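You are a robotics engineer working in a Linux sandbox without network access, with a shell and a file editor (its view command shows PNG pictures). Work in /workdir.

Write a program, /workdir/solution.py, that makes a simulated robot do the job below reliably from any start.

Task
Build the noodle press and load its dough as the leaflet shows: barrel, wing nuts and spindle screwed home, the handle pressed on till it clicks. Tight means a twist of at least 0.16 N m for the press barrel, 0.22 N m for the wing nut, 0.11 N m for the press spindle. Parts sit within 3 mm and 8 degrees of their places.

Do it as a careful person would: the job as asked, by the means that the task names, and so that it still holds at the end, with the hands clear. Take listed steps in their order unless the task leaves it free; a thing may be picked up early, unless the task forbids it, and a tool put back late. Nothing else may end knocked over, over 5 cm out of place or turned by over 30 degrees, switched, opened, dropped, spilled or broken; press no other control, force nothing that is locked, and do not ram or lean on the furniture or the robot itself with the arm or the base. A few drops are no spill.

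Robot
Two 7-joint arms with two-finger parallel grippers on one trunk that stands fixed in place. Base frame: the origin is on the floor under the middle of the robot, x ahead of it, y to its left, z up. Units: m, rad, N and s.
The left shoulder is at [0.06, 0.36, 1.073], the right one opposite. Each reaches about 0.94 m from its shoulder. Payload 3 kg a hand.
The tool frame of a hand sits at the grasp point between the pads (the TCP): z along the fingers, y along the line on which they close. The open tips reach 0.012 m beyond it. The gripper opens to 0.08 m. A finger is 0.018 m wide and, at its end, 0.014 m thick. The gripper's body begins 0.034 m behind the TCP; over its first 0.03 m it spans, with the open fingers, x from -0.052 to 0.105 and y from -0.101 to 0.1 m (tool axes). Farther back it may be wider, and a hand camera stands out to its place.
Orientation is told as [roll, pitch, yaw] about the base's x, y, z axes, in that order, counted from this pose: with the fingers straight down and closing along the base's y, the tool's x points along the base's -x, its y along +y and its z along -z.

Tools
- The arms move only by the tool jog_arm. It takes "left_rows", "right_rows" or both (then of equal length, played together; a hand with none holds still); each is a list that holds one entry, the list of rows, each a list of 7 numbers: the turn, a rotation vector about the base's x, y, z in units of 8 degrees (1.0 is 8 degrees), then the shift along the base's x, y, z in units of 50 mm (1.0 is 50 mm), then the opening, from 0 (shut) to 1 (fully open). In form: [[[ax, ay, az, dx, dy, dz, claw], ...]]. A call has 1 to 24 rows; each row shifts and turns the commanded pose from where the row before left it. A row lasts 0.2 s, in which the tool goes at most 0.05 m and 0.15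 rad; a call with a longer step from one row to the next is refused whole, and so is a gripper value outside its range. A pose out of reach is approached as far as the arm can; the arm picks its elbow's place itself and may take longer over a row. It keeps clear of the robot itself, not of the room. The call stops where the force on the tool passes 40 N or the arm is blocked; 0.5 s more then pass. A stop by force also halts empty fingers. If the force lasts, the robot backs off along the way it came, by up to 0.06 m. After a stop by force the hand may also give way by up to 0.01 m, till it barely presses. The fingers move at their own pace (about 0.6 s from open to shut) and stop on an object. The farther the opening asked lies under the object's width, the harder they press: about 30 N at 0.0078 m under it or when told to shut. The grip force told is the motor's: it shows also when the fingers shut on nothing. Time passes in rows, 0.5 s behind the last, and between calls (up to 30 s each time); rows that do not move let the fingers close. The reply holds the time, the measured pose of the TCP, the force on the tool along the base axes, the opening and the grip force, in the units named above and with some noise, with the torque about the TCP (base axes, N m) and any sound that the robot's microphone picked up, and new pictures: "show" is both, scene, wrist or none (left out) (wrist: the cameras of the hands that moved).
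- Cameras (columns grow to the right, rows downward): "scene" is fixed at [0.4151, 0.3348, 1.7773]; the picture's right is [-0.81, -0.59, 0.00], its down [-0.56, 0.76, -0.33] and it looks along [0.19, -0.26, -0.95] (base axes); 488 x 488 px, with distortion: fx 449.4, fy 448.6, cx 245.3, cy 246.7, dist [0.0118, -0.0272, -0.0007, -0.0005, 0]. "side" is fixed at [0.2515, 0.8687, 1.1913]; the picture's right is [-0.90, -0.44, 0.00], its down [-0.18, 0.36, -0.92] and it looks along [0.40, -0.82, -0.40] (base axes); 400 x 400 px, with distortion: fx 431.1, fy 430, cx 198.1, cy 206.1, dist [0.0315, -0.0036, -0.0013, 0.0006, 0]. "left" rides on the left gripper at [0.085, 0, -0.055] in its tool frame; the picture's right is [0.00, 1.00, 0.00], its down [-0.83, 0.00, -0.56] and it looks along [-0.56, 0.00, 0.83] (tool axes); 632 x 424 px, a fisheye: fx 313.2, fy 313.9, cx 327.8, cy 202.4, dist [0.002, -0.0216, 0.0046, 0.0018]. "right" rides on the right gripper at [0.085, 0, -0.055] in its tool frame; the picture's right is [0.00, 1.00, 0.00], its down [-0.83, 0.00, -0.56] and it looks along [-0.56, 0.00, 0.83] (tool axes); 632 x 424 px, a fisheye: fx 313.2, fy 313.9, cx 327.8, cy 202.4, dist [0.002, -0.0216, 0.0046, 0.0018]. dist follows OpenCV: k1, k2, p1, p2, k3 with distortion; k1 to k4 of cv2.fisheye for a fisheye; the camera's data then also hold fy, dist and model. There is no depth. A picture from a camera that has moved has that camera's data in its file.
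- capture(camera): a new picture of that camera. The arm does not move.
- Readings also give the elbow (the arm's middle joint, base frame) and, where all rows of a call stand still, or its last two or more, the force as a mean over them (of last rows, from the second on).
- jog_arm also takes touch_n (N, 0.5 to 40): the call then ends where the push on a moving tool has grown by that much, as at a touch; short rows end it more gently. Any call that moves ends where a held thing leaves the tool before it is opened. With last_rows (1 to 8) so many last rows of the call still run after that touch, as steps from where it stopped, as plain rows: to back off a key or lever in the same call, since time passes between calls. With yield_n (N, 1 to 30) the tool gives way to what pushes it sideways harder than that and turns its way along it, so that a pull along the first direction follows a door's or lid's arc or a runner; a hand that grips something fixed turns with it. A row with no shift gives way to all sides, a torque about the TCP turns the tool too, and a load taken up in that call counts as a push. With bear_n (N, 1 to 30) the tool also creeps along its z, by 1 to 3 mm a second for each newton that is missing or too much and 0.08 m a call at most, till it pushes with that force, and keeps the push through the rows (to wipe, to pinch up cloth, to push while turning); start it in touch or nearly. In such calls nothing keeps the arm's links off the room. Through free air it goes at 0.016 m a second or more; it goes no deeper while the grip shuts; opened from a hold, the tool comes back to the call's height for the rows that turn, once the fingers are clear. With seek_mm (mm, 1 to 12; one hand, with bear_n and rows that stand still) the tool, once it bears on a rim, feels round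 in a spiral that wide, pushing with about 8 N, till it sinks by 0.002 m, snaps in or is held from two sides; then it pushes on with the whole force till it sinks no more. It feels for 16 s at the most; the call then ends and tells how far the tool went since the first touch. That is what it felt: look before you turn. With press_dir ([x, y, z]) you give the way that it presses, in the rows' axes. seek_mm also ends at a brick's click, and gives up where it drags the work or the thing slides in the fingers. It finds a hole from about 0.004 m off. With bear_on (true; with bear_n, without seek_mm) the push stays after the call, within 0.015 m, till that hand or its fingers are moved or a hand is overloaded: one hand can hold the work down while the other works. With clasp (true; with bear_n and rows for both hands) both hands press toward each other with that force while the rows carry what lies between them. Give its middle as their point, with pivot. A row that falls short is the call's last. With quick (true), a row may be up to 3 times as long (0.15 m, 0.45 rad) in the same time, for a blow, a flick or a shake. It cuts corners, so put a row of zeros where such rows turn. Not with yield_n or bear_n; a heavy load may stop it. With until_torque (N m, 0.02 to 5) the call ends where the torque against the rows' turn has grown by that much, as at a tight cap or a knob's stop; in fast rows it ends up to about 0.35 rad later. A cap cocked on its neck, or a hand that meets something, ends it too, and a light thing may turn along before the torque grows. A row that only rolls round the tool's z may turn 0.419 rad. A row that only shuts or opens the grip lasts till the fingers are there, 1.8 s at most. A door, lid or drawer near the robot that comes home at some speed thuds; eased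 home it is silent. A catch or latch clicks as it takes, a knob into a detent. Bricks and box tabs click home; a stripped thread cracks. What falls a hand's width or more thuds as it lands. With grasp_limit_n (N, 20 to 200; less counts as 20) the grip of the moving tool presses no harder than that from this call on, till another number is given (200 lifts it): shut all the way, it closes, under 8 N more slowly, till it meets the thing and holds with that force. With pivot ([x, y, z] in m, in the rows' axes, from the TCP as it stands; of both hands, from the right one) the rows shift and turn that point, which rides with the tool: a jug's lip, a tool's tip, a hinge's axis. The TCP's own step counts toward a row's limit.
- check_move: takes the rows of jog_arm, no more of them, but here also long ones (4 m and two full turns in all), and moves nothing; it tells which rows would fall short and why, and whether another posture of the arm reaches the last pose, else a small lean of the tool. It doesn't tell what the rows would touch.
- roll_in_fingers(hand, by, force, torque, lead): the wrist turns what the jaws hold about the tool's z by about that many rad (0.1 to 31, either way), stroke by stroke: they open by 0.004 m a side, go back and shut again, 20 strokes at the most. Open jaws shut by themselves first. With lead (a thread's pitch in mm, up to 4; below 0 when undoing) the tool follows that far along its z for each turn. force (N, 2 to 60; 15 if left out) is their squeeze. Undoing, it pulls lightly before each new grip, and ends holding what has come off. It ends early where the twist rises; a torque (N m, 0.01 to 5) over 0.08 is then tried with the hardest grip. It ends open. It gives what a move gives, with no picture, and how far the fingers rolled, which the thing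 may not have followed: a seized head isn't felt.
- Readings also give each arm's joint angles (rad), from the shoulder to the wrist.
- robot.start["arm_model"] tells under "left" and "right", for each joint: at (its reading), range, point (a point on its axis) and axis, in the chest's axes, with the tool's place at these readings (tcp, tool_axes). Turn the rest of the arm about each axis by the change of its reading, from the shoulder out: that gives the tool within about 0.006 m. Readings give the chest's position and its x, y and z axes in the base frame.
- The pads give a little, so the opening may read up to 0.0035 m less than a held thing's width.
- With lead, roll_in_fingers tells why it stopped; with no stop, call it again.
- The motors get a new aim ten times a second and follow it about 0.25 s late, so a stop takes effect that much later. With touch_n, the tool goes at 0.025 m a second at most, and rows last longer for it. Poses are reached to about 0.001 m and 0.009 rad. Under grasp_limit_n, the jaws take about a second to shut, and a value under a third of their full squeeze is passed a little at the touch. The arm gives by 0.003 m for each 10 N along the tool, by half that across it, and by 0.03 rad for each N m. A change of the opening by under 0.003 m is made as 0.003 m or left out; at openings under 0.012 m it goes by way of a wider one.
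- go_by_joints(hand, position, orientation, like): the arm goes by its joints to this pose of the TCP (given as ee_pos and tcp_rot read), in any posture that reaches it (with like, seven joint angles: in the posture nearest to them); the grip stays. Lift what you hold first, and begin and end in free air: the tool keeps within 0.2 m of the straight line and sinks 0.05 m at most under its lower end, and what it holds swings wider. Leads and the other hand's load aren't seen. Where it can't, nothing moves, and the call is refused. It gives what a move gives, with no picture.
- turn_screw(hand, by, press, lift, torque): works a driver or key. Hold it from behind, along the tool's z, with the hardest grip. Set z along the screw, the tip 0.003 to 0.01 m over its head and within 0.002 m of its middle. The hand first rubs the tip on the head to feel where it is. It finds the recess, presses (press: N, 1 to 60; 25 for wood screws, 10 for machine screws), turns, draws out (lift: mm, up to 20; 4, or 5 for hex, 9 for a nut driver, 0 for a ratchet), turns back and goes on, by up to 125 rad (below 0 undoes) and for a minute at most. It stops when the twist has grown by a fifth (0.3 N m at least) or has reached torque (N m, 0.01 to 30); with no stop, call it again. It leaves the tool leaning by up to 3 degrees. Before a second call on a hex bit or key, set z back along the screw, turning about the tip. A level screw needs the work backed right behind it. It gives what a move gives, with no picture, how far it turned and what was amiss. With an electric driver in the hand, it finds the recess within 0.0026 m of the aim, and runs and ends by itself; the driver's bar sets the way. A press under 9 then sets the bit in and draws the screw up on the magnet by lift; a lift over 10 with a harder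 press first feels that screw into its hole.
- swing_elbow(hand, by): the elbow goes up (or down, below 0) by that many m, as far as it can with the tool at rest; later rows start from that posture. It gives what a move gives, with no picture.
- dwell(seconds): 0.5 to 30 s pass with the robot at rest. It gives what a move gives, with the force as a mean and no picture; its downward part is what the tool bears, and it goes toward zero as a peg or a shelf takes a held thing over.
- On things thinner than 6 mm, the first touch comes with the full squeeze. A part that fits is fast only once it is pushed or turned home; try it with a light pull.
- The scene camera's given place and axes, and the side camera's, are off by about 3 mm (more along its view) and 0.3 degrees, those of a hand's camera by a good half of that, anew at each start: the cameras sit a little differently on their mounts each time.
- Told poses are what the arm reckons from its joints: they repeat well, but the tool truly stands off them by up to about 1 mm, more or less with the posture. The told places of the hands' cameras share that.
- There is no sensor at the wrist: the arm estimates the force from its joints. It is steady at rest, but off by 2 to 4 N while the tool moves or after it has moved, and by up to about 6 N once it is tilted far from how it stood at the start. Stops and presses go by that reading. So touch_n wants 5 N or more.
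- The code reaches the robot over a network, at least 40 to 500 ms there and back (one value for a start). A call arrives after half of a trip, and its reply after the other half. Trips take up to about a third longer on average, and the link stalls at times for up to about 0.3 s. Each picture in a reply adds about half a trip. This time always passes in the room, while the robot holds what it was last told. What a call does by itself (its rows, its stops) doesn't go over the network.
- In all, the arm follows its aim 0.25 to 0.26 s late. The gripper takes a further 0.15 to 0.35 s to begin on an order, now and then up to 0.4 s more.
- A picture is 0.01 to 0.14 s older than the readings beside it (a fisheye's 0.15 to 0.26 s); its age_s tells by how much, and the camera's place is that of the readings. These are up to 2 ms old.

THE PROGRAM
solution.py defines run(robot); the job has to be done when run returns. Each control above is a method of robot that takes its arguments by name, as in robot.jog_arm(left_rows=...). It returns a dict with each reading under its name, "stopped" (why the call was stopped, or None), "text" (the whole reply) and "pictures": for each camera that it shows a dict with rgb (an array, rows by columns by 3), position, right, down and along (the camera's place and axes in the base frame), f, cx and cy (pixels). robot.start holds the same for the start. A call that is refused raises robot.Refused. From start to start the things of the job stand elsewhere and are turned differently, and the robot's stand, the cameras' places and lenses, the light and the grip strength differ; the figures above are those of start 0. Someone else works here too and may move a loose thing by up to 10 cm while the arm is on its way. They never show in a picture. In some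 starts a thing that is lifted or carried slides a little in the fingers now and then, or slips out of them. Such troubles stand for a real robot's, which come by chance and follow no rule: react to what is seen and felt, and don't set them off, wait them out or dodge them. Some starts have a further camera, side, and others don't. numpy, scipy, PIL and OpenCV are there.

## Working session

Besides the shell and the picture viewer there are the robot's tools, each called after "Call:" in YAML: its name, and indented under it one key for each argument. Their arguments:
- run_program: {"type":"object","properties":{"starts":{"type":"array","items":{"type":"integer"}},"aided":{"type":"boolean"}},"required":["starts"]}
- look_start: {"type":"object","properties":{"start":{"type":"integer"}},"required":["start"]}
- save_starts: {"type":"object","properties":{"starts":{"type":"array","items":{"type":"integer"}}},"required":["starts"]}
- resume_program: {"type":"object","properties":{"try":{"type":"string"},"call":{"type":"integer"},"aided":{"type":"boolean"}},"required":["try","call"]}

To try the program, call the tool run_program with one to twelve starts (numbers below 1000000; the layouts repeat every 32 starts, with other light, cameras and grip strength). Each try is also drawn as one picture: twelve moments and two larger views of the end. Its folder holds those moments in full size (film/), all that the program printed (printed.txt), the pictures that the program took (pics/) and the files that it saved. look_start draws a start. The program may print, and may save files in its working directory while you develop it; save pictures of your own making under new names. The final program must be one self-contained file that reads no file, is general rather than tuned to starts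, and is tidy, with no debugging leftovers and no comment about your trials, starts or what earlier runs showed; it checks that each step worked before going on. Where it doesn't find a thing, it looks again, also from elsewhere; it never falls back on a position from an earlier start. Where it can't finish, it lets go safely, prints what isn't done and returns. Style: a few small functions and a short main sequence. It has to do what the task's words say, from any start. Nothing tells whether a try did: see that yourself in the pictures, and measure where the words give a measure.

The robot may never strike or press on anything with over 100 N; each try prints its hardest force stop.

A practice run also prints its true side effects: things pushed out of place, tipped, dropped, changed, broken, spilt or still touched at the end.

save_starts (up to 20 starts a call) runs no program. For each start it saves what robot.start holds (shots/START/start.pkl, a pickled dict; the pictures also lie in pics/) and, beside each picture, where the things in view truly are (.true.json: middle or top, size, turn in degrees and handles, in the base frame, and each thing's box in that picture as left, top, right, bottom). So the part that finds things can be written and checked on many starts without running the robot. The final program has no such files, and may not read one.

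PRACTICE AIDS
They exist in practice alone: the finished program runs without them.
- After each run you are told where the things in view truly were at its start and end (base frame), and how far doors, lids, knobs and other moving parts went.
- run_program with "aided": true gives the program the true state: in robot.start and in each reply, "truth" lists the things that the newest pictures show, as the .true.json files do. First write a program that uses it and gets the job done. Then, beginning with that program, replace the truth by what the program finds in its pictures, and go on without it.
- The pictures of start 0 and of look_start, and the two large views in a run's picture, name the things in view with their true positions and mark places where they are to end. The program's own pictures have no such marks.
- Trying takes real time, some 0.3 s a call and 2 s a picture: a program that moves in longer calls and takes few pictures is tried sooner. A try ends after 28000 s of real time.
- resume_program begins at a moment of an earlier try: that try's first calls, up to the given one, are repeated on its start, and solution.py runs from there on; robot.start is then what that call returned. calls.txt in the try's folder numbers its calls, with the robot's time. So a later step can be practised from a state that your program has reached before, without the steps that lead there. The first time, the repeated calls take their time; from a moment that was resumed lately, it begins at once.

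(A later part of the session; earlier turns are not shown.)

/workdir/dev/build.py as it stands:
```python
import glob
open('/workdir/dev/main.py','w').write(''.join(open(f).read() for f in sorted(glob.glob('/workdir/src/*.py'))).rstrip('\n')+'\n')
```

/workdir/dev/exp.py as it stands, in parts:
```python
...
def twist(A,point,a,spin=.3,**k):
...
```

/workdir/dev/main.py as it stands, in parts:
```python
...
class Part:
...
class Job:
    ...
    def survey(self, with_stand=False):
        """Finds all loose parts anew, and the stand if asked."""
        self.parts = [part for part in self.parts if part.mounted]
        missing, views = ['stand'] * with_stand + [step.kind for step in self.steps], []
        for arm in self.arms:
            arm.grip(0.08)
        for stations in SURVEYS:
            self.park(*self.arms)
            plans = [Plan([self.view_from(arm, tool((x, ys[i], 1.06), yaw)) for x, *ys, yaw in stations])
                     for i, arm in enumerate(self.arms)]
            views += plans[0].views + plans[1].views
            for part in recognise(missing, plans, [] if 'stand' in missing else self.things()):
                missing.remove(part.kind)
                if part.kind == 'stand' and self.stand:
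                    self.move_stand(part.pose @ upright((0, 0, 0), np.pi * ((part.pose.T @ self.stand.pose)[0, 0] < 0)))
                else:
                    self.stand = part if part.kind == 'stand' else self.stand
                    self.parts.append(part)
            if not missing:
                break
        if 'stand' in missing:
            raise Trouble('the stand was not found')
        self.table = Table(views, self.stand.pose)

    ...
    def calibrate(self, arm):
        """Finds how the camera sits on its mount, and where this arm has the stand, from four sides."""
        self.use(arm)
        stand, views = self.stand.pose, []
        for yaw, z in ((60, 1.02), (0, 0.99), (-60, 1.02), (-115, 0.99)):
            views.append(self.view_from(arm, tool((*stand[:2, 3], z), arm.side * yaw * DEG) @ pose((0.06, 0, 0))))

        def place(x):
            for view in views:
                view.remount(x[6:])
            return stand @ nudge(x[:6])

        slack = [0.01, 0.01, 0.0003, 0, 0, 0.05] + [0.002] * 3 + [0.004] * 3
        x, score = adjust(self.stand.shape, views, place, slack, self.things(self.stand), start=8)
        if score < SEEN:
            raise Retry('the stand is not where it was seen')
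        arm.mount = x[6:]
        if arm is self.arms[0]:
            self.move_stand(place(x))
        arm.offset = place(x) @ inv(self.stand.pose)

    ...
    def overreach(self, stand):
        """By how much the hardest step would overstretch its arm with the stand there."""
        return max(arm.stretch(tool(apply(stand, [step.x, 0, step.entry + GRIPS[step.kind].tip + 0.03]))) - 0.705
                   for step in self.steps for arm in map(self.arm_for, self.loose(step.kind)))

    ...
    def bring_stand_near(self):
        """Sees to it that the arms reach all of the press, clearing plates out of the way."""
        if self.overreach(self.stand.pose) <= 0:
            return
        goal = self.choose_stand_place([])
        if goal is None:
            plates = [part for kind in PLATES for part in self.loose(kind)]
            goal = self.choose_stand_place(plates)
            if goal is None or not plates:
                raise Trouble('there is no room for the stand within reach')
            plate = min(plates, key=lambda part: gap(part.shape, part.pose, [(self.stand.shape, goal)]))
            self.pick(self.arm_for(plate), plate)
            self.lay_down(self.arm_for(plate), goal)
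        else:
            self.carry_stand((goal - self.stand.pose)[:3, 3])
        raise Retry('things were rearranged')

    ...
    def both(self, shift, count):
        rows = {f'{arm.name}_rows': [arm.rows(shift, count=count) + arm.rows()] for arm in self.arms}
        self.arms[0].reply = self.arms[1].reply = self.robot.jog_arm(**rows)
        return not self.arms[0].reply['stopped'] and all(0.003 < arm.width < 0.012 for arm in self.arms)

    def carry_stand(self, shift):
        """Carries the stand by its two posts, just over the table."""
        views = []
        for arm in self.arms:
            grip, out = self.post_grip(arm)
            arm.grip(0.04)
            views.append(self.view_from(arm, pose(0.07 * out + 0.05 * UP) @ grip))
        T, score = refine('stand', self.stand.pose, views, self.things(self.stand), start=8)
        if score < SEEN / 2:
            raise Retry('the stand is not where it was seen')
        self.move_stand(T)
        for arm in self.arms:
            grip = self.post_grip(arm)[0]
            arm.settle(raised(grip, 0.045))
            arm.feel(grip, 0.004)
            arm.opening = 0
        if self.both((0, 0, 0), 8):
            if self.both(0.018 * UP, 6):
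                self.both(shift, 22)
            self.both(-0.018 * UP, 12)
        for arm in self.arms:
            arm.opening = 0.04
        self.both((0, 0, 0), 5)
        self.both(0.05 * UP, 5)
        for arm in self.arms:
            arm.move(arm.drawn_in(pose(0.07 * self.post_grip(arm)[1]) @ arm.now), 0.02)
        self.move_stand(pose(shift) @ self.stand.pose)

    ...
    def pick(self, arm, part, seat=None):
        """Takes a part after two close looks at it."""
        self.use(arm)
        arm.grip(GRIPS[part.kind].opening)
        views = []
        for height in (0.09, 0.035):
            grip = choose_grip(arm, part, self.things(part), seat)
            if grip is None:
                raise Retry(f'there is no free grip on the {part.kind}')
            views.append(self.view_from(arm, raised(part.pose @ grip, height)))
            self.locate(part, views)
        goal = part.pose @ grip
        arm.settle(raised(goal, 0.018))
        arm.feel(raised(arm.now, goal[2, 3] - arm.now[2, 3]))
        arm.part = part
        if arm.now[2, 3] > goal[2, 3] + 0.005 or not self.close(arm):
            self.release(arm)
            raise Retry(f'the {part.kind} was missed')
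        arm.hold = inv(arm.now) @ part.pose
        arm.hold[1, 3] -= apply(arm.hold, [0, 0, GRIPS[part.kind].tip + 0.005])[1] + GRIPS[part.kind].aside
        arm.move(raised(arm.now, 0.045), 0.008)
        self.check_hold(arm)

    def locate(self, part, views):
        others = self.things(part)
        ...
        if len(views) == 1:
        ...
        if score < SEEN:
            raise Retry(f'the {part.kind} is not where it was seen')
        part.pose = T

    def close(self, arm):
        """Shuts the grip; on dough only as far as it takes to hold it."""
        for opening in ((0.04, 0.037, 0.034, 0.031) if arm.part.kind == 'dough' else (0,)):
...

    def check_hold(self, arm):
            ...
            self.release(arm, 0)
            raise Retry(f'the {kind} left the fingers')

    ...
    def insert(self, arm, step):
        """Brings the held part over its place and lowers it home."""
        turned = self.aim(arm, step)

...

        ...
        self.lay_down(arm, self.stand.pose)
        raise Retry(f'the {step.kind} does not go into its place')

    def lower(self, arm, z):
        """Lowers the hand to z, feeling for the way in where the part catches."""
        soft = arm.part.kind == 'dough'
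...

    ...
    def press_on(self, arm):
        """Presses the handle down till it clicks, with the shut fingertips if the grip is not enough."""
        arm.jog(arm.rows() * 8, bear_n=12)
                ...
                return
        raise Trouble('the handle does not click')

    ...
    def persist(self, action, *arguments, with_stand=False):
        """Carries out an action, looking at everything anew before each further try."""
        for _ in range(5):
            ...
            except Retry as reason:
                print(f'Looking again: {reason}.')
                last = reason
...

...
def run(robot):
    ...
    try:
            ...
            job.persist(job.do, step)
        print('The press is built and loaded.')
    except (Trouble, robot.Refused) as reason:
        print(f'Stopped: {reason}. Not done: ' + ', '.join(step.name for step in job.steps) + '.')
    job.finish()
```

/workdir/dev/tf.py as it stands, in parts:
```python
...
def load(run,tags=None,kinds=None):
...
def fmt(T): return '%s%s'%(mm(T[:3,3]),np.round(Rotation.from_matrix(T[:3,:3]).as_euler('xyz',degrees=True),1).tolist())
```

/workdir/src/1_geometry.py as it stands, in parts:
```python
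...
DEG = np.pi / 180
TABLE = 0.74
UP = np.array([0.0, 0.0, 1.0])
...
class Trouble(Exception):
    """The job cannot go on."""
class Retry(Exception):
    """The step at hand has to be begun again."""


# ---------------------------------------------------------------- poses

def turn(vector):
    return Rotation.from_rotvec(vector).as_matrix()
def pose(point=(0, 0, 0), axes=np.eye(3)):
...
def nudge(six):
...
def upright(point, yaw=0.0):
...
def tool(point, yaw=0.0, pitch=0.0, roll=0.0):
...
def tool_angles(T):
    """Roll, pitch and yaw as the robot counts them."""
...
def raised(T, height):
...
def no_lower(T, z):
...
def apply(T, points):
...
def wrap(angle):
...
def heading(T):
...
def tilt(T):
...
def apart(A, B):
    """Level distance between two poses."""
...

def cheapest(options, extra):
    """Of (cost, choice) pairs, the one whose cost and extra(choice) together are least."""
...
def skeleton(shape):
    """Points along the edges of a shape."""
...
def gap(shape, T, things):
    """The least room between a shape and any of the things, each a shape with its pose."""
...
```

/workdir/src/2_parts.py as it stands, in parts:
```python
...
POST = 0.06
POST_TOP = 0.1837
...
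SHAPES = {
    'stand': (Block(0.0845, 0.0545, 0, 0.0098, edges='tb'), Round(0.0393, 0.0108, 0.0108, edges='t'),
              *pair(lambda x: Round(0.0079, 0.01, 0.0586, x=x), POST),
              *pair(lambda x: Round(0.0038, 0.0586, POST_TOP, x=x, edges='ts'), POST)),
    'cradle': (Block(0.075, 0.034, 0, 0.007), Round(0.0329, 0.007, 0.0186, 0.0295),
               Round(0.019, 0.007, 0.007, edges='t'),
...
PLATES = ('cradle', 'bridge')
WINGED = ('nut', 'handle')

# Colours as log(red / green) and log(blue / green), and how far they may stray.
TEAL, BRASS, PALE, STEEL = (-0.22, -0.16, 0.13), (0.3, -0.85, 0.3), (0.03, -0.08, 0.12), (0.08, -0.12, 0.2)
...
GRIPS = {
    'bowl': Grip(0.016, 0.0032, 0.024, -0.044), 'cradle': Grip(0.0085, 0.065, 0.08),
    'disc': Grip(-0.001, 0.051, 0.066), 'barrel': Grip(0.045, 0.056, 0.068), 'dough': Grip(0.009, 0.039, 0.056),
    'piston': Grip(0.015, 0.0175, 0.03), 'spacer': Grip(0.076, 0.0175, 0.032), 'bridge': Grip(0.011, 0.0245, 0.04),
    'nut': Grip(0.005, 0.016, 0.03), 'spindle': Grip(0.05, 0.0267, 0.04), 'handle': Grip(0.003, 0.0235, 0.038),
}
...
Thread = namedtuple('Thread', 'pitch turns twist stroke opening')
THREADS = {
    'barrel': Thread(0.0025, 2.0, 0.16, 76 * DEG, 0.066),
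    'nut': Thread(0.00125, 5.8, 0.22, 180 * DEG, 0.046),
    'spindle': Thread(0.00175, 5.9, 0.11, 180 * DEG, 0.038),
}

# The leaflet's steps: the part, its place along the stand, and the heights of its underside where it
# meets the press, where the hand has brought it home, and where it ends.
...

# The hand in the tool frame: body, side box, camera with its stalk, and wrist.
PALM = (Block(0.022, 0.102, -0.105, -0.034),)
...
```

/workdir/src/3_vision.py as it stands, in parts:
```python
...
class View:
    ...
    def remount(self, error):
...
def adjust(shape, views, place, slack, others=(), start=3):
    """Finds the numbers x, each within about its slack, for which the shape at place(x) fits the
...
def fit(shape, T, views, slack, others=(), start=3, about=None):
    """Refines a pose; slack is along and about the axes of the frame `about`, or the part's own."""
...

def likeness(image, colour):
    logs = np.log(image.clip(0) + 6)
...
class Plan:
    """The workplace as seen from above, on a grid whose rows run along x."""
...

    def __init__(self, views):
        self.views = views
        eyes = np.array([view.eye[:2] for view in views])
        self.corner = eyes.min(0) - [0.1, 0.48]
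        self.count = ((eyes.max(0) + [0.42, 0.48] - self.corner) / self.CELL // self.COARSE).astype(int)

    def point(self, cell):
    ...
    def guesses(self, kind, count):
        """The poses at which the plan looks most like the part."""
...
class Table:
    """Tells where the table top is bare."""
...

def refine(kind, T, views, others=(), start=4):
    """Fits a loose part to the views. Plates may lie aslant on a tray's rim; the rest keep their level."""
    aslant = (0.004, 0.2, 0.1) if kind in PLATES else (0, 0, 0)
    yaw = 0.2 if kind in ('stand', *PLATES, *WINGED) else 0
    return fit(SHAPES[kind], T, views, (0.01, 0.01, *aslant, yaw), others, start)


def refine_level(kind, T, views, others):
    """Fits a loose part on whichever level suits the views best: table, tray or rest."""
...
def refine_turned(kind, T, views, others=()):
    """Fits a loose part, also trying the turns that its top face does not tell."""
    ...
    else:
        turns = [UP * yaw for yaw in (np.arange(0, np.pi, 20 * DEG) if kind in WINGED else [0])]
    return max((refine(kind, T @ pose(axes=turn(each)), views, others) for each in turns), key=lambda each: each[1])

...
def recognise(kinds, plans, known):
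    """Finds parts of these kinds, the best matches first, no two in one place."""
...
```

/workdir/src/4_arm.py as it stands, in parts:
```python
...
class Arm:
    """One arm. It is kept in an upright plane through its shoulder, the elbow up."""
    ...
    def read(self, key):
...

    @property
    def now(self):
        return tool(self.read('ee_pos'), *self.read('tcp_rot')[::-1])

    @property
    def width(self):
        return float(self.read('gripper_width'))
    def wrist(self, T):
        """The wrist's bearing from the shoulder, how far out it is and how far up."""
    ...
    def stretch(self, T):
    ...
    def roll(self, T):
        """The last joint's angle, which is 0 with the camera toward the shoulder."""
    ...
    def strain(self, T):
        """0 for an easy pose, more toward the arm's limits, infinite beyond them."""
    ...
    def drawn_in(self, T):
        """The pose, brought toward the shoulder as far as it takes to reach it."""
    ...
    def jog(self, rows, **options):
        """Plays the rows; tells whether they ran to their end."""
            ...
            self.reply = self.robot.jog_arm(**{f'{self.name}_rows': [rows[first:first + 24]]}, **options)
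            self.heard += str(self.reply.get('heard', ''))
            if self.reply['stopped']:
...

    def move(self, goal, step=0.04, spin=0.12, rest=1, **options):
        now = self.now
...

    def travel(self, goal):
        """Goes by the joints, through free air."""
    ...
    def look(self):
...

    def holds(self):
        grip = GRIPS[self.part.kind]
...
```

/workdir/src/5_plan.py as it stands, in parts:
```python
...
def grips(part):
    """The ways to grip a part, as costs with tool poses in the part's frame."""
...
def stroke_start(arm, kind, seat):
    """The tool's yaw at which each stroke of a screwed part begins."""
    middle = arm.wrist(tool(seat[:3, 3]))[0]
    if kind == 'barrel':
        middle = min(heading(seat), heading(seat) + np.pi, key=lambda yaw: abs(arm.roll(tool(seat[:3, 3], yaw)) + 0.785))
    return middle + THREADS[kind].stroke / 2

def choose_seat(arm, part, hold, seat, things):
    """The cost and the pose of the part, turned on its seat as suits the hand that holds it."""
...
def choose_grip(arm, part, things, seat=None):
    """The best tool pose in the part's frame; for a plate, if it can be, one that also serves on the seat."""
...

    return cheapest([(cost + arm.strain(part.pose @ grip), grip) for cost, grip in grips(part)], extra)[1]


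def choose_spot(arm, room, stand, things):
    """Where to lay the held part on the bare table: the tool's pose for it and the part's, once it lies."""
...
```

View /workdir/view/a.png

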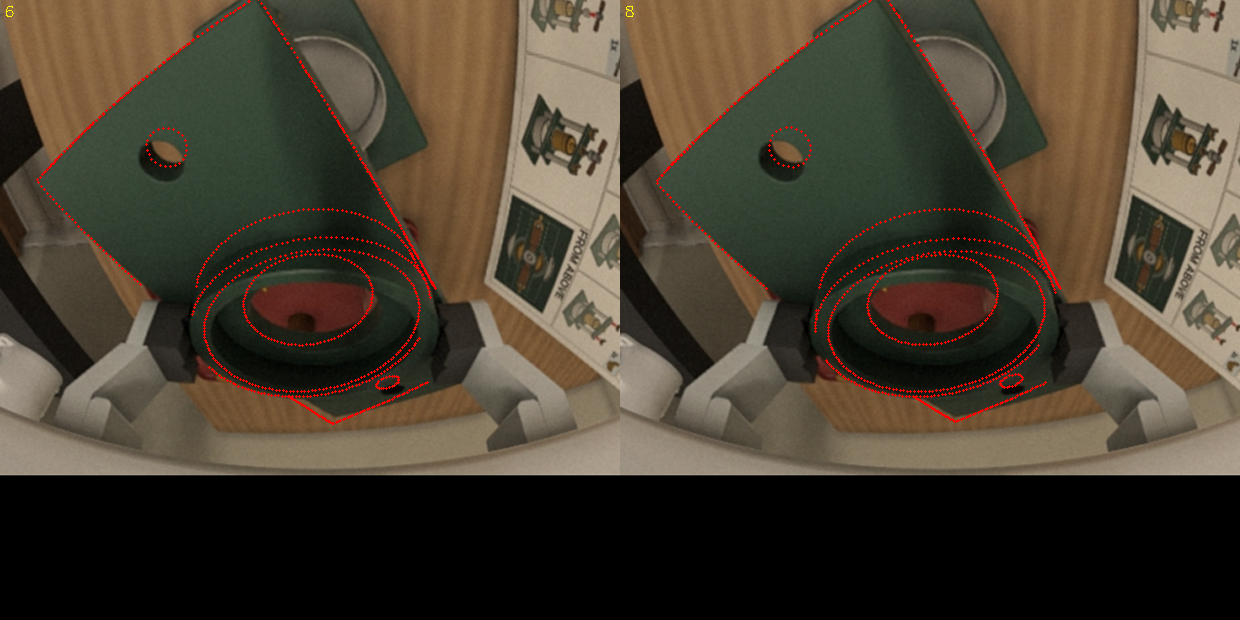

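```bash
cd /workdir; cp -r src src_old_025; python3 - <<'E'
import re
def sub(path,a,b,cnt=1):
    s=open(path).read(); assert a in s,(path,a); open(path,'w').write(s.replace(a,b,cnt))
sub('src/1_geometry.py','''    """The step at hand has to be begun again."""
''','''    """The step at hand has to be begun again."""


class StandMoved(Retry):
    """The stand has to be found again first."""
''')
sub('src/1_geometry.py','''def cheapest(''','''def twist(A, B):
    """The rotation vector that turns pose A into pose B."""
    return Rotation.from_matrix(B[:3, :3] @ A[:3, :3].T).as_rotvec()


def cheapest(''')
# parts
sub('src/2_parts.py',"""    'spindle': Thread(0.00175, 5.9, 0.11, 180 * DEG, 0.038),""","""    'spindle': Thread(0.00175, 5.9, 0.11, 260 * DEG, 0.038),""")
s=open('src/2_parts.py').read()
a=s.index("# The leaflet's steps"); b=s.index("# The hand in the tool frame")
s=s[:a]+'''# The leaflet's steps: the part, its place along the stand, the heights of its underside where it meets
# the press, where the hand has brought it home and where it ends, and the part that it is centred on.
Step = namedtuple('Step', 'name kind x entry stop seat on', defaults=(None,))
STEPS = (
    Step('bowl on its ring', 'bowl', 0, 0.02, 0.012, 0.012),
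    Step('cradle over the posts', 'cradle', 0, POST_TOP, 0.06, 0.06),
    Step('disc in the cradle', 'disc', 0, 0.083, 0.08, 0.068, 'cradle'),
    Step('barrel screwed in', 'barrel', 0, 0.08, 0.077, 0.072, 'cradle'),
    Step('first lump of dough', 'dough', 0, 0.132, 0.125, 0.072, 'barrel'),
    Step('second lump of dough', 'dough', 0, 0.132, 0.125, 0.096, 'barrel'),
    Step('piston on the dough', 'piston', 0, 0.132, 0.121, 0.12, 'barrel'),
    Step('first spacer', 'spacer', -POST, POST_TOP, 0.068, 0.068),
    Step('second spacer', 'spacer', POST, POST_TOP, 0.068, 0.068),
    Step('bridge over the posts', 'bridge', 0, POST_TOP, 0.158, 0.158),
    Step('first wing nut screwed on', 'nut', -POST, POST_TOP, 0.175, 0.168),
    Step('second wing nut screwed on', 'nut', POST, POST_TOP, 0.175, 0.168),
    Step('spindle screwed in', 'spindle', 0, 0.176, 0.16, 0.15, 'bridge'),
    Step('handle pressed on', 'handle', 0, 0.226, 0.213, 0.212, 'spindle'),
)

'''+s[b:]
open('src/2_parts.py','w').write(s)
# vision
sub('src/3_vision.py','''def likeness(''','''def best_of(fits):
    return max(fits, key=lambda each: each[1])


def search(shape, T, views, slack, others=(), start=4, about=None):
    """Like fit, but begins anew a slack's width to each side as long as the match is poor."""
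    best = fit(shape, T, views, slack, others, start, about)
    for six in [share * row for size in (1, 0.5) for row in np.diag(slack) if row.any() for share in (size, -size)]:
        if best[1] > 0.55:
            break
        frame = best[0] if about is None else about
        best = best_of([best, fit(shape, frame @ nudge(six) @ inv(frame) @ best[0], views, slack, others, start, about)])
    return best


def likeness(''')
sub('src/3_vision.py','''def refine(kind, T, views, others=(), start=4):
    """Fits a loose part to the views. Plates may lie aslant on a tray's rim; the rest keep their level."""
    aslant = (0.004, 0.2, 0.1) if kind in PLATES else (0, 0, 0)
    yaw = 0.2 if kind in ('stand', *PLATES, *WINGED) else 0
    return fit(SHAPES[kind], T, views, (0.01, 0.01, *aslant, yaw), others, start)
''','''def refine(kind, T, views, others=(), method=fit):
    """Fits a loose part to the views. Plates may lie aslant on a tray's rim; the rest keep their level."""
    aslant = (0.004, 0.12, 0.08) if kind in PLATES else (0, 0, 0)
    yaw = 0.1 if kind in ('stand', *PLATES, *WINGED) else 0
    return method(SHAPES[kind], T, views, (0.005, 0.005, *aslant, yaw), others, 4)
''')
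sub('src/3_vision.py','''np.arange(0, np.pi, 20 * DEG) if kind in WINGED else [0])]
    return max((refine(kind, T @ pose(axes=turn(each)), views, others) for each in turns), key=lambda each: each[1])''','''np.arange(-4, 5) * 20 * DEG if kind in WINGED else [0])]
    return best_of(refine(kind, T @ pose(axes=turn(each)), views, others) for each in turns)''')
# arm
s=open('src/4_arm.py').read()
a=s.index("    def move(self, goal"); b=s.index("    def travel(self")
s=s[:a]+'''    def path(self, *legs):
        """Rows through the legs, each a pose and the step by which to go there."""
        rows, at = [], self.now
        for goal, step in legs:
            shift, spin = (goal - at)[:3, 3], twist(at, goal)
            rows += self.rows(shift, spin, int(max(norm(shift) / step, norm(spin) / 0.12)) + 1)
            at = goal
        return rows

    def move(self, *legs, rest=2):
        return self.jog(self.path(*legs) + self.rows() * rest)

    def feel(self, *legs):
        """Moves and stops at a touch; tells whether the way was free."""
        return self.jog(self.path(*legs), touch_n=6)

    def grip(self, opening, rows=2):
        self.opening = opening
        self.jog(self.rows() * rows)

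    def settle(self, goal, point=(0, 0, 0), within=0.0004):
        """Brings a point of the tool frame exactly to where the goal has it."""
        for gain in (1, 0.8, 0.8, 0.8):
            now = self.now
            miss, spin = apply(goal, point) - apply(now, point), twist(now, goal)
            if norm(miss * [1, 1, 0.25]) < within and norm(spin) < 18 * within:
                break
            axes = turn(gain * spin) @ now[:3, :3]
            self.move((pose(apply(now, point) + gain * miss - axes @ point, axes), 0.008), rest=1)

'''+s[b:]
s=s.replace('''        self.offset, self.part, self.hold, self.heard = np.eye(4), None, None, \'\'''','''        self.part, self.hold, self.heard = None, None, \'\'''')
s=s.replace('''    @property
    def width(self):''','''    @property
    def yaw(self):
        return tool_angles(self.now)[2]

    @property
    def width(self):''')
a=s.index("    def holds(self)")
s=s[:a]+'''    def holds(self, force=0.3):
        """Whether the fingers are on the part; a faint grip is read a second time."""
        if self.read('grip_force') < force:
            self.grip(self.opening)
        width = GRIPS[self.part.kind].width
        return abs(self.width - width) < min(0.012, 0.7 * width) and self.read('grip_force') >= force


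'''
open('src/4_arm.py','w').write(s)
sub('src/5_plan.py','''    return cheapest([(cost + arm.strain(part.pose @ grip), grip) for cost, grip in grips(part)], extra)[1]
''','''    now = inv(part.pose) @ arm.now
    return cheapest([(cost + arm.strain(part.pose @ grip) + 0.02 * norm(now[:3, :3] - grip[:3, :3]), grip)
                     for cost, grip in grips(part)], extra)[1]
''')
sub('src/5_plan.py','''    middle = arm.wrist(tool(seat[:3, 3]))[0]
    if kind == 'barrel':
        middle = min(heading(seat), heading(seat) + np.pi, key=lambda yaw: abs(arm.roll(tool(seat[:3, 3], yaw)) + 0.785))
''','''    middle = arm.wrist(tool(seat[:3, 3]))[0] - 0.4 * arm.side
    if kind == 'barrel':
        middle = min(heading(seat), heading(seat) + np.pi, key=lambda yaw: abs(wrap(yaw - middle + 0.4 * arm.side)))
''')
E
cat > src/6_job.py <<'E'
# ---------------------------------------------------------------- the job

# Where the hands look from, as x, y of the left hand, y of the right one, and yaw; a second round if need be.
SURVEYS = ([(x, 0.3, -0.22, 0) for x in (0.7, 0.55, 0.4)], [(x, 0.4, -0.16, -80 * DEG) for x in (0.8, 0.62, 0.44)])
SEEN = 0.3


class Job:
    def __init__(self, robot):
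        self.robot, self.arms = robot, (Arm(robot, 'left'), Arm(robot, 'right'))
        self.parts, self.stand, self.table, self.steps = [], None, None, list(STEPS)

    def things(self, *without):
        return [(part.shape, part.pose) for part in self.parts if part not in without]

    def loose(self, kind):
        return [part for part in self.parts if part.kind == kind and not part.mounted]

    def arm_for(self, part):
        return min(self.arms, key=lambda arm: arm.stretch(tool(part.pose[:3, 3])))

    def base(self, step):
        """The mounted part on which the step's part is centred."""
        return next((part for part in self.parts if part.mounted and part.kind == step.on), None)

    def seat(self, step, height):
        T = self.stand.pose @ pose((step.x, 0, height))
        if self.base(step):
            T[:2, 3] = self.base(step).pose[:2, 3]
        return T

    def move_stand(self, T):
        """Notes the stand's new pose, with all that is mounted on it."""
        if (T.T @ self.stand.pose)[0, 0] < 0 and abs(wrap(heading(T) - heading(self.stand.pose))) > np.pi / 2:
            T = T @ upright((0, 0, 0), np.pi)
        change = T @ inv(self.stand.pose)
        for part in self.parts:
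            if part.mounted:
                part.pose = change @ part.pose

    # ------------------------------------------------------------ getting about

    def ceiling(self, arm):
        """The height at which the hand and its load pass over everything."""
        top = max([TABLE + POST_TOP] + [apply(T, skeleton(shape))[:, 2].max() for shape, T in self.things(arm.part)])
        below = apply(arm.hold, skeleton(arm.part.shape))[:, 2].max() if arm.part else 0
        return top + 0.035 + max(0.04, below)

    def rise(self, arm):
        """Straight up out of whatever is near, then on to the ceiling."""
        height = self.ceiling(arm)
        for _ in range(3):
            now = arm.now
            if now[2, 3] > height - 0.008:
                return
            clear = no_lower(now, min(height, max(now[2, 3] + 0.06, TABLE + 0.16)))
            arm.jog(arm.rows() + arm.path((raised(now, 0.007), 0.008), (clear, 0.018),
                                          (arm.drawn_in(no_lower(now, height)), 0.035)) + arm.rows())
        if arm.now[2, 3] < height - 0.02:
            raise Trouble(f'the {arm.name} hand is caught')

    def cruise(self, arm, goal):
        """Up and across, to over the goal."""
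        over = arm.drawn_in(no_lower(goal, self.ceiling(arm)))
        if min(apart(arm.now, goal), apart(arm.now, over)) > 0.015 or norm(twist(arm.now, goal)) > 0.3:
            self.rise(arm)
            arm.travel(over)

    def descend(self, arm, goal):
        """To the goal from above, slowing down at the end."""
        self.cruise(arm, goal)
        heights = [z for z in (TABLE + POST_TOP + 0.01, goal[2, 3] + 0.02) if goal[2, 3] + 0.015 < z < arm.now[2, 3] - 0.01]
        arm.move(*[(arm.drawn_in(no_lower(goal, z)), 0.03) for z in sorted(heights, reverse=True)], (goal, 0.011))

    def park(self, *arms):
        for arm in arms:
            if apart(arm.now, arm.home) > 0.13 or arm.now[2, 3] < 0.97:
                self.rise(arm)
                self.cruise(arm, arm.home)

    def view_over(self, arm, T):
        """A picture from over T, with the other hand out of the way."""
        self.park(*[other for other in self.arms if other is not arm])
        self.rise(arm)
        self.cruise(arm, T)
        return arm.look()

    # ------------------------------------------------------------ finding

    def survey(self, with_stand):
        """Finds all loose parts anew, and the stand if asked."""
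        self.parts = [part for part in self.parts if part.mounted]
        missing, views = ['stand'] * with_stand + [step.kind for step in self.steps], []
        for arm in self.arms:
            if arm.width < 0.075:
                self.rise(arm)
                arm.grip(0.08, 1)
        for stations in SURVEYS:
            plans = [Plan([self.view_over(arm, tool((x, ys[i], 1.06), yaw)) for x, *ys, yaw in stations])
                     for i, arm in enumerate(self.arms)]
            views += plans[0].views + plans[1].views
            for part in recognise(missing, plans, [] if 'stand' in missing else self.things()):
                missing.remove(part.kind)
                if part.kind == 'stand' and self.stand:
                    self.move_stand(part.pose)
                else:
                    self.stand = part if part.kind == 'stand' else self.stand
                    self.parts.append(part)
            if not missing:
                break
        if not self.stand:
            raise Trouble('the stand was not found')
        self.table = Table(views, self.stand.pose)

    def calibrate(self, arm):
        """Finds how the camera sits on its mount, from four looks at the stand."""
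        stand = self.stand.pose
        views = [self.view_over(arm, tool((*stand[:2, 3], z), arm.side * yaw * DEG) @ pose((0.06, 0, 0)))
                 for yaw, z in ((60, 1.03), (0, 1.0), (-60, 1.03), (-115, 1.0))]

        def place(x):
            for view in views:
                view.remount(x[6:])
            return stand @ nudge(x[:6])

        slack = [0.01, 0.01, 0.0003, 0, 0, 0.05] + [0.002] * 3 + [0.004] * 3
        x, score = adjust(self.stand.shape, views, place, slack, self.things(self.stand), start=8)
        if score < SEEN:
            raise StandMoved('the stand is not where it was seen')
        arm.mount = x[6:]
        self.move_stand(stand @ nudge(x[:6] * [1, 1, 0, 0, 0, 1]))

    def hiding(self, arm, part):
        """All that may hide the part from the arm's camera."""
        return self.things(part, arm.part) + ([(arm.part.shape, arm.now @ arm.hold)] if arm.part else [])

    def follow_stand(self, arm, view):
        """Notes where the view shows the stand; tells whether it does."""
        T, score = refine('stand', self.stand.pose, [view], self.hiding(arm, self.stand), search)
        if score < SEEN:
            known = self.stand.pose
            for _, guess in Plan([view]).guesses('stand', 3):
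                self.move_stand(guess)
                T, score = best_of([(T, score), refine('stand', guess, [view], self.hiding(arm, self.stand), search)])
            self.move_stand(known)
        if score >= SEEN:
            self.move_stand(T)
        return score >= SEEN

    # ------------------------------------------------------------ making room

    def overreach(self, stand):
        """By how much the hardest step would overstretch its arm with the stand there."""
        return max([-1] + [arm.stretch(tool(apply(stand, [step.x, 0, step.entry + GRIPS[step.kind].tip + 0.03]))) - 0.705
                           for step in self.steps for arm in map(self.arm_for, self.loose(step.kind))])

    def choose_stand_place(self, lifted):
        room, base = self.table.room([self.stand, *lifted]), skeleton(self.stand.shape[:1])
        shifts = product(np.arange(-0.24, 0.03, 0.01), np.arange(-0.14, 0.15, 0.01), [0])

        def extra(T):
            free = room(apply(T, base))
            return np.inf if free < 0.01 or self.overreach(T) > -0.003 else 4 * max(0, 0.022 - free)

        return cheapest([(norm(shift), pose(shift) @ self.stand.pose) for shift in shifts], extra)[1]

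    def bring_stand_near(self, excess):
        """Sees to it that the arms reach all of the press, clearing plates out of the way."""
        if self.overreach(self.stand.pose) <= excess:
            return
        goal = self.choose_stand_place([])
        if goal is not None:
            self.carry_stand(goal)
            return
        plates = [part for kind in PLATES for part in self.loose(kind)]
        goal = self.choose_stand_place(plates)
        if goal is None:
            raise Trouble('there is no room for the stand within reach')
        plate = min(plates, key=lambda part: gap(part.shape, part.pose, [(self.stand.shape, goal)]))
        self.pick(self.arm_for(plate), plate)
        self.put_down(self.arm_for(plate), goal)
        raise Retry(f'the {plate.kind} was cleared away')

    def post_grip(self, arm):
        """The hand on the nearer post, leaning away from the other one, and the way out from there."""
        stand = self.stand.pose
        out = stand[:3, 0] * np.sign(stand[1, 0]) * arm.side
        leans = [tool(stand[:3, 3] + POST * out + 0.162 * UP, np.arctan2(-out[1], -out[0]), -lean * DEG)
                 for lean in (22, 26, 30, 34)]
        return next((T for T in leans if arm.stretch(raised(T, 0.04)) < 0.705), leans[-1]), pose(0.07 * out)

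    def both(self, opening, shift, count):
        """Moves both hands alike; tells whether both still hold their posts."""
        self.arms[0].opening = self.arms[1].opening = opening
        rows = {f'{arm.name}_rows': [arm.rows(shift, count=count) + arm.rows()] for arm in self.arms}
        self.arms[0].reply = self.arms[1].reply = self.robot.jog_arm(**rows)
        return not self.arms[0].reply['stopped'] and all(0.003 < arm.width < 0.012 for arm in self.arms)

    def carry_stand(self, goal):
        """Carries the stand by its two posts, just over the table."""
        views = []
        for arm in self.arms:
            grip, out = self.post_grip(arm)
            arm.opening = 0.04
            self.descend(arm, arm.drawn_in(raised(out @ grip, 0.05)))
            views.append(arm.look())
        T, score = fit(self.stand.shape, self.stand.pose, views, (0.01, 0.01, 0, 0, 0, 0.2), self.things(self.stand), 8)
        if score < SEEN / 2:
            raise StandMoved('the stand is not where it was seen')
        self.move_stand(T)
        for arm in self.arms:
            grip = self.post_grip(arm)[0]
            arm.move((raised(grip, 0.045), 0.015), rest=0)
            arm.feel((grip, 0.004))
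        before = self.arms[0].now
        if self.both(0, (0, 0, 0), 2):
            if self.both(0, 0.018 * UP, 5):
                self.both(0, (goal - T)[:3, 3], int(apart(goal, T) / 0.007) + 4)
            self.both(0, -0.018 * UP, 9)
        self.move_stand(pose((self.arms[0].now - before)[:3, 3] * [1, 1, 0]) @ T)
        self.both(0.04, (0, 0, 0), 1)
        self.both(0.04, 0.05 * UP, 4)
        for arm in self.arms:
            arm.move((arm.drawn_in(self.post_grip(arm)[1] @ arm.now), 0.02), rest=0)

    # ------------------------------------------------------------ taking and putting down

    def grip_pose(self, arm, part, seat):
        grip = choose_grip(arm, part, self.things(part), seat)
        if grip is None:
            raise Retry(f'there is no free grip on the {part.kind}')
        return part.pose @ grip

    def pick(self, arm, part, seat=None):
        """Takes a part, after a look from high above and one from close by."""
        arm.opening = GRIPS[part.kind].opening
        views = [self.view_over(arm, self.grip_pose(arm, part, seat))]
        for _ in range(4):
            self.locate(part, views[:1] + views[1:][-1:])
            goal = self.grip_pose(arm, part, seat)
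            if len(views) > 1 and apart(arm.now, goal) < 0.012 and norm(twist(arm.now, goal)) < 0.3:
                break
            self.descend(arm, raised(goal, 0.04))
            views.append(arm.look())
        arm.feel((raised(goal, 0.028), 0.005), (goal, 0.004))
        arm.part = part
        if arm.now[2, 3] > goal[2, 3] + 0.005 or not self.close(arm):
            self.release(arm)
            raise Retry(f'the {part.kind} was missed')
        arm.hold = inv(arm.now) @ part.pose
        arm.hold[1, 3] -= apply(arm.hold, [0, 0, GRIPS[part.kind].tip + 0.005])[1] + GRIPS[part.kind].aside
        self.rise(arm)
        self.check_hold(arm)

    def locate(self, part, views):
        others = self.things(part)
        T, score = refine(part.kind, part.pose, views, others, search)
        if part.kind in PLATES + WINGED:
            T, score = refine(part.kind, refine_turned(part.kind, T, views, others)[0], views, others, search)
        if len(views) > 1 and part.kind not in PLATES and T[2, 3] < TABLE + 0.02:
            T, score = refine_level(part.kind, T, views, others)
        if score < SEEN:
            raise Retry(f'the {part.kind} is not where it was seen')
        part.pose = T

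    def close(self, arm):
        """Shuts the grip; on dough only as far as it takes to hold it."""
        for opening in ((0.039, 0.036, 0.033) if arm.part.kind == 'dough' else (0,)):
            arm.grip(opening, 6 if opening else 2)
            if arm.holds(0.7):
                return True
        return False

    def check_hold(self, arm):
        if not arm.holds():
            kind = arm.part.kind
            self.release(arm)
            raise Retry(f'the {kind} left the fingers')

    def release(self, arm):
        arm.opening, arm.part = GRIPS[arm.part.kind].opening, None
        self.rise(arm)

    def put_down(self, arm, stand):
        """Puts the held part back; a plate goes on the bare table, clear of the stand's place."""
        part = arm.part
        spot = part.kind in PLATES and choose_spot(arm, self.table.room(), stand, self.things(part))
        goal, part.pose = spot or (part.pose @ inv(arm.hold), part.pose)
        self.descend(arm, raised(goal, 0.045))
        arm.feel((raised(goal, 0.008), 0.004), (raised(goal, -0.006), 0.002))
        self.release(arm)

    def give_up(self, arm, reason):
        self.put_down(arm, self.stand.pose)
        raise reason

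    # ------------------------------------------------------------ building

    def measure_hold(self, arm, view):
        """Finds how the part really sits in the fingers: it may have slid, or turned about the pads."""
        part, now = arm.part, arm.now
        slid = search(part.shape, now @ arm.hold, [view], (0.002, 0.0007, 0.003, 0, 0, 0), about=now)
        turned = search(part.shape, slid[0], [view], (0.002, 0.0007, 0.003, 0, 0.06, 0.03), about=now)
        T, score = turned if turned[1] > slid[1] + 0.04 * (part.kind not in PLATES) else slid
        if score > SEEN:
            arm.hold = inv(now) @ T

    def measure(self, arm, step):
        """Finds the held part and its place in one picture."""
        self.check_hold(arm)
        view, base = arm.look(), self.base(step)
        if step.kind != 'dough':
            self.measure_hold(arm, view)
        if not self.follow_stand(arm, view):
            self.give_up(arm, StandMoved('the stand is not where it was seen'))
        if base:
            T, score = fit(base.shape, base.pose, [view], (0.001, 0.001, 0, 0, 0, 0), self.hiding(arm, base))
            if score > SEEN:
                base.pose = T

    def aim(self, arm, step):
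        """A function for the tool pose that holds the part at a height over its seat, turned as suits the hand."""
        at = choose_seat(arm, arm.part, arm.hold, self.seat(step, step.stop), self.things(arm.part))[1]
        if at is None:
            self.give_up(arm, Retry(f'the {step.kind} needs another grip'))
        turned = inv(self.seat(step, step.stop)) @ at
        return lambda height: self.seat(step, height) @ turned @ inv(arm.hold)

    def insert(self, arm, step):
        """Brings the held part over its place and lowers it home."""
        self.cruise(arm, self.aim(arm, step)(step.entry))
        self.measure(arm, step)
        goal = self.aim(arm, step)
        for _ in range(3):
            self.descend(arm, goal(step.entry + 0.016))
            self.measure(arm, step)
            arm.settle(goal(step.entry + 0.005), arm.hold[:3, 3], 0.0008 if step.kind in LOOSE_FITS else 0.0004)
            if self.lower(arm, goal(step.stop)[2, 3]):
                return
            arm.move((no_lower(arm.now, goal(step.entry + 0.01)[2, 3]), 0.006), rest=0)
        self.give_up(arm, Retry(f'the {step.kind} does not go into its place'))

    def lower(self, arm, z):
        """Lowers the hand to z, feeling for the way in where the part catches."""
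        for tries_left in (2, 1, 0):
            now = arm.now
            way = now[2, 3] - z + 0.002
            legs = [(0.024, 0.002), (way - 0.008, 0.005)] if way > 0.045 else []
            arm.feel(*[(raised(now, -depth), step) for depth, step in legs + [(way, 0.002)]])
            if arm.now[2, 3] < z + 0.003:
                return True
            if arm.part.kind == 'dough' or not tries_left or not arm.holds():
                return False
            arm.jog(arm.rows() * 4, bear_n=8, seek_mm=3, press_dir=[0, 0, -1])

    def regrip(self, arm, thread, axis, yaw):
        """Lets go of a screwed part, turns the hand back to the yaw and takes hold again."""
        arm.opening = thread.opening
        if apart(arm.now, axis) > 0.0012 or tilt(arm.now) < np.pi - 0.015:
            arm.grip(thread.opening, 1)
            arm.settle(tool(axis[:3, 3], arm.yaw))
        back = (yaw - arm.yaw) % (2 * np.pi)
        rows = arm.rows() + arm.rows(spin=UP * back, count=int(back / 0.38) + 1) + arm.rows()
        arm.opening = 0
        arm.jog(rows + arm.rows())
        self.check_hold(arm)

    def screw(self, arm, step):
        """Turns the part in strokes till its twist stops the hand twice in a row."""
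        thread, home = THREADS[step.kind], self.seat(step, step.seat + GRIPS[step.kind].tip + 0.012)
        start, nearly = stroke_start(arm, step.kind, home), 2 * np.pi * thread.turns - 1.2
        turned, left, stopped = 0, thread.stroke, False
        while turned < nearly + 4 * np.pi:
            if left < 0.1:
                self.regrip(arm, thread, no_lower(home, arm.now[2, 3]), start)
                left = thread.stroke
            gentle = stopped or turned > nearly - 0.1
            angle, before = left if gentle else min(left, nearly - turned), arm.yaw
            pace = 0.07 if gentle else 0.28 if turned > thread.stroke - 0.1 else 0.14
            feed = np.clip(arm.now[2, 3] - home[2, 3], 0, thread.pitch * angle / (2 * np.pi))
            ran = arm.jog(arm.rows(-UP * feed) + arm.rows(spin=-UP * angle, count=int(angle / pace) + 1),
                          until_torque=thread.twist + 0.16 if gentle else 0.55)
            angle += wrap(before - arm.yaw - angle)
            if stopped and not ran and angle < 0.2:
                return
            turned, left, stopped = turned + angle, left - angle, not ran
        self.give_up(arm, Retry(f'the {step.kind} does not take its thread'))

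    def press_on(self, arm):
        """Presses the handle down till it clicks, with the shut fingertips if the grip is not enough."""
        for force in (12, 15, 22, 30):
            if 'snap' in arm.heard:
                return
            if force == 15:
                arm.grip(GRIPS['handle'].opening)
                arm.move((raised(arm.now, 0.022), 0.008))
                arm.grip(0)
            arm.jog(arm.rows() * 12, bear_n=force)
        if 'snap' not in arm.heard:
            raise Trouble('the handle does not click')

    def inspect(self, arm, part, step):
        """Checks by eye that the part is on its seat, if need be from other sides."""
        play = 0.002 if step.kind in LOOSE_FITS else 0.0005
        for side in (0, 1.2, -1.2):
            seat = self.seat(step, step.seat)
            view = self.view_over(arm, tool(seat[:3, 3], arm.wrist(seat)[0] + side)) if side else arm.look()
            self.follow_stand(arm, view)
            T = pose(self.seat(step, step.seat)[:3, 3], part.pose[:3, :3])
            slack = (play, play, 0.002, 0, 0, 0.2 * (step.kind in WINGED))
            found, score = search(part.shape, T, [view], slack, self.things(part), start=3)
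            if score > SEEN / 2 and apart(found, T) < 0.005 and abs(found[2, 3] - T[2, 3]) < 0.006:
                part.pose, part.mounted = T, True
                return
        raise Retry(f'the {step.kind} is not on its seat')

    def do(self, step):
        parts = self.loose(step.kind)
        if len(parts) < sum(other.kind == step.kind for other in self.steps):
            raise Retry(f'a {step.kind} is not to be seen')
        part, arm = parts[0], self.arm_for(parts[0])
        self.bring_stand_near(0.007)
        self.pick(arm, part, self.seat(step, step.stop))
        arm.heard = ''
        self.insert(arm, step)
        before = arm.now
        if step.kind in THREADS:
            self.screw(arm, step)
        if step.kind == 'handle':
            self.press_on(arm)
        part.pose = upright(before[:3, 3], heading(before @ arm.hold) + arm.yaw - tool_angles(before)[2])
        part.pose[:3, 3] = self.seat(step, step.seat)[:3, 3]
        self.release(arm)
        self.inspect(arm, part, step)
        self.steps.remove(step)

    def prepare(self):
        self.bring_stand_near(0)
        for arm in self.arms[::-1]:
            self.calibrate(arm)
        self.bring_stand_near(0.004)

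    def persist(self, action, *arguments):
        """Carries out an action, looking at everything anew before each further try."""
        for tries_left in range(4, -1, -1):
            try:
                return action(*arguments)
            except Retry as reason:
                if not tries_left:
                    raise Trouble(reason) from None
                print(f'Looking again: {reason}.')
                self.survey(isinstance(reason, StandMoved))

    def finish(self):
        """Lets go of what is still held and takes the hands away."""
        for arm in self.arms:
            if arm.part and apart(arm.now, self.stand.pose) < 0.07 and arm.now[2, 3] < self.ceiling(arm) - 0.03:
                self.release(arm)
            elif arm.part:
                self.put_down(arm, self.stand.pose)
            self.park(arm)


def run(robot):
    job = Job(robot)
    try:
        job.survey(with_stand=True)
        job.persist(job.prepare)
        for step in STEPS:
            job.persist(job.do, step)
        print('The press is built and loaded.')
    except (Trouble, robot.Refused) as reason:
        print(f'Stopped: {reason}. Not done: ' + ', '.join(step.name for step in job.steps) + '.')
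    job.finish()
E
python3 - <<'E'
def sub(path,a,b,cnt=1):
    s=open(path).read(); assert a in s,(path,a); open(path,'w').write(s.replace(a,b,cnt))
sub('/workdir/src/2_parts.py',"WINGED = ('nut', 'handle')\n","WINGED = ('nut', 'handle')\nLOOSE_FITS = ('bowl', 'disc', 'dough', 'piston', 'spacer')\n")
sub('/workdir/src/6_job.py',"if (T.T @ self.stand.pose)[0, 0] < 0 and abs(","if abs(")
E
python3 dev/build.py; cat dev/tfind.py; python3 -c "import sys; sys.path.insert(0,'dev'); import main"
```

```text
import sys,time; sys.path.insert(0,'/workdir/dev')
import build
from sv import load
from truth import truth
from main import *
import geo,measure
NAME=dict(stand='press stand',cradle='barrel cradle',bridge='press bridge',bowl='noodle bowl',barrel='press barrel',disc='noodle disc',piston='press piston',dough='dough lump',spindle='press spindle',handle='press handle',spacer='spacer tube',nut='wing nut')
def perr(p,T):
    t=min([t for t in T if t['name']==NAME[p.kind]],key=lambda t:norm(p.pose[:2,3]-t['centre'][:2])); return apply(p.pose,[0,0,t['size'][2]/2])-t['centre'],t
if __name__=='__main__':
  ims=[]
  for s in range(int(sys.argv[1]),int(sys.argv[2])):
    t0=time.time(); d=load(s); T=truth(s); V=[View(p,(fingers(w)+PALM,n),np.zeros(6)) for p,n,w in d]
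    kinds=['stand']+[st.kind for st in STEPS]
    F=recognise(kinds,[Plan(V[0::2]),Plan(V[1::2])],[])
    print(s,round(time.time()-t0,1),len(F),[(p.kind,np.round(perr(p,T)[0]*1000).tolist()) for p in F if norm(perr(p,T)[0])>.005])
    tb=Table(V,[p for p in F if p.kind=='stand'][0].pose); im=sum(i*w[...,None] for i,w in tb.plan.layers(TABLE))/(1e-3+sum(w for i,w in tb.plan.layers(TABLE)))[...,None]
    im[tb.bare>0]*=[.5,1.2,.5]; ims.append(cv2.resize(im.clip(0,255).astype(np.uint8)[::-1,::-1],(500,280)))
  measure.sheet(ims,'t%s.png'%sys.argv[1],3)
```

```bash
cd /workdir; python3 - <<'E'
def sub(path,a,b,cnt=1):
    s=open(path).read(); assert a in s,(path,a); open(path,'w').write(s.replace(a,b,cnt))
J='/workdir/src/6_job.py'
sub('src/5_plan.py',"- 0.4 * arm.side\n","- 0.5 * arm.side\n")
sub('src/5_plan.py',"yaw - middle + 0.4 * arm.side","yaw - middle + 0.3 * arm.side")
sub('src/3_vision.py','''    def __init__(self, views):
        self.views = views
        eyes = np.array([view.eye[:2] for view in views])
        self.corner = eyes.min(0) - [0.1, 0.48]
        self.count = ((eyes.max(0) + [0.42, 0.48] - self.corner) / self.CELL // self.COARSE).astype(int)
''','''    def __init__(self, views, behind=(0.1, 0.48), ahead=(0.42, 0.48)):
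        self.views = views
        eyes = np.array([view.eye[:2] for view in views])
        self.corner = eyes.min(0) - behind
        self.count = ((eyes.max(0) + ahead - self.corner) / self.CELL // self.COARSE).astype(int)
''')
sub(J,'''            for _, guess in Plan([view]).guesses('stand', 3):
                self.move_stand(guess)
                T, score = best_of([(T, score), refine('stand', guess, [view], self.hiding(arm, self.stand), search)])
            self.move_stand(known)
''','''            for _, guess in Plan([view], 0.33, 0.33).guesses('stand', 3):
                self.move_stand(guess)
                T, score = best_of([(T, score), refine('stand', guess, [view], self.hiding(arm, self.stand), search)])
                self.move_stand(known)
''')
sub(J,'''        if not arm.holds():
            kind = arm.part.kind
            self.release(arm)
            raise Retry(f'the {kind} left the fingers')
''','''        if not arm.holds():
            self.give_up(arm, Retry(f'the {arm.part.kind} slipped'), carried=arm.width > 0.0008)
''')
sub(J,'''    def give_up(self, arm, reason):
        self.put_down(arm, self.stand.pose)
        raise reason
''','''    def give_up(self, arm, reason, carried=True):
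        """Empties the hand and ends this try at the step."""
        if carried:
            self.put_down(arm, self.stand.pose)
        else:
            self.release(arm)
        raise reason
''')
sub(J,'''            self.release(arm)
            raise Retry(f'the {part.kind} was missed')
''','''            self.give_up(arm, Retry(f'the {part.kind} was missed'), carried=False)
''')
sub(J,'''        arm.jog(rows + arm.rows())
        self.check_hold(arm)
''','''        arm.jog(rows + arm.rows())
        if not arm.holds():
            self.give_up(arm, Retry(f'the {arm.part.kind} was lost while turning it'), carried=False)
''')
sub(J,'''        self.give_up(arm, Retry(f'the {step.kind} does not take its thread'))
''','''        if arm.feel((raised(arm.now, 0.008), 0.002)):
            self.give_up(arm, Retry(f'the {step.kind} does not take its thread'))
''')
sub(J,'''        """Turns the part in strokes till its twist stops the hand twice in a row."""''',
'''        """Turns the part in strokes till its twist stops the hand twice in a row. If the pads only
        slide on it, a light pull tells whether it is fast."""''')
sub(J,'''            if 'snap' in arm.heard:
                return
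            if force''','''            if arm.clicked:
                return
            if force''')
sub(J,"if 'snap' not in arm.heard:","if not arm.clicked:")
sub(J,"        arm.heard = ''\n","        arm.clicked = False\n")
sub('src/4_arm.py',"self.part, self.hold, self.heard = None, None, ''","self.part, self.hold, self.clicked = None, None, False")
sub('src/4_arm.py',"self.heard += str(self.reply.get('heard', ''))","self.clicked |= any(sound in str(self.reply.get('heard')) for sound in ('snap', 'click'))")
sub(J,'''    job.finish()
''','''    try:
        job.finish()
    except (Trouble, robot.Refused) as reason:
        print(f'The hands could not be taken away: {reason}.')
''')
E
python3 dev/build.py; (python3 dev/tfind.py 0 6 > /tmp/f0 &  python3 dev/tfind.py 6 12 > /tmp/f1; wait); cat /tmp/f0 /tmp/f1
cat > /tmp/a.py <<'E'
import sys,time; sys.path.insert(0,'/workdir/dev')
from tf import *
class R: start={}
for run in ('runs/025_start0','runs/025_start1'):
  F=load(run,['measure_stand','inspect'])
  S=[f for f in F if f['kind']=='stand'][0]['T0']
  for f in [f for f in F if f['n']>310][:7]:
    j=Job(R); j.stand=Part('stand',S.copy()); j.parts=[j.stand]
    for k,z in (('bowl',.012),('cradle',.06),('barrel',.072)):
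        p=Part(k,S@pose((0,0,z))); p.mounted=True; j.parts.append(p)
    held=f['others'][-1:] if f['kind']=='stand' else []
    j.hiding=lambda a,p,j=j,held=held: j.things(p)+held
    t=time.process_time(); ok=j.follow_stand(None,f['V'][0])
    print(f['n'],f['tag'],ok,fmt(j.stand.pose),'%.2f'%refine('stand',j.stand.pose,f['V'],j.hiding(None,j.stand))[1],'%.1fs'%(time.process_time()-t))
E
python3 /tmp/a.py
```

```text
0 21.2 15 []
1 21.1 15 [('cradle', [-1.0, -4.0, -5.0])]
2 22.9 14 []
3 21.7 15 [('bridge', [1.0, -3.0, -5.0])]
4 22.5 15 [('handle', [-5.0, -1.0, 0.0])]
5 22.7 15 [('disc', [2.0, -1.0, -10.0])]
6 17.9 15 []
7 21.8 15 []
8 22.1 15 []
9 22.0 15 []
10 21.3 15 []
11 26.1 15 []
452 inspect True [668.8, 46.2, 740.0][0.0, 0.0, 57.3] 0.67 2.8s
470 measure_stand True [669.0, 47.9, 740.0][0.0, 0.0, 56.9] 0.62 2.3s
479 inspect True [669.1, 47.9, 740.0][0.0, 0.0, 57.0] 0.63 2.8s
532 measure_stand True [651.9, 21.5, 740.0][0.0, 0.0, 56.8] 0.63 2.9s
541 inspect True [669.2, 47.8, 740.0][0.0, 0.0, 57.0] 0.66 2.6s
561 measure_stand True [651.9, 22.0, 740.0][0.0, 0.0, 57.0] 0.64 2.3s
574 measure_stand True [669.2, 47.9, 740.0][0.0, 0.0, 57.0] 0.66 2.1s
320 inspect True [649.3, 87.3, 740.0][0.0, 0.0, 80.3] 0.71 2.4s
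338 measure_stand True [649.7, 85.7, 740.0][0.0, 0.0, 80.6] 0.63 2.7s
345 inspect True [649.7, 85.2, 740.0][0.0, 0.0, 80.4] 0.71 2.4s
365 measure_stand True [649.7, 85.5, 740.0][0.0, 0.0, 80.6] 0.63 2.6s
374 inspect True [649.9, 85.4, 740.0][0.0, 0.0, 80.5] 0.73 2.3s
394 measure_stand True [649.6, 85.3, 740.0][0.0, 0.0, 80.7] 0.63 2.9s
404 measure_stand True [649.6, 85.3, 740.0][0.0, 0.0, 80.6] 0.64 2.3s
```

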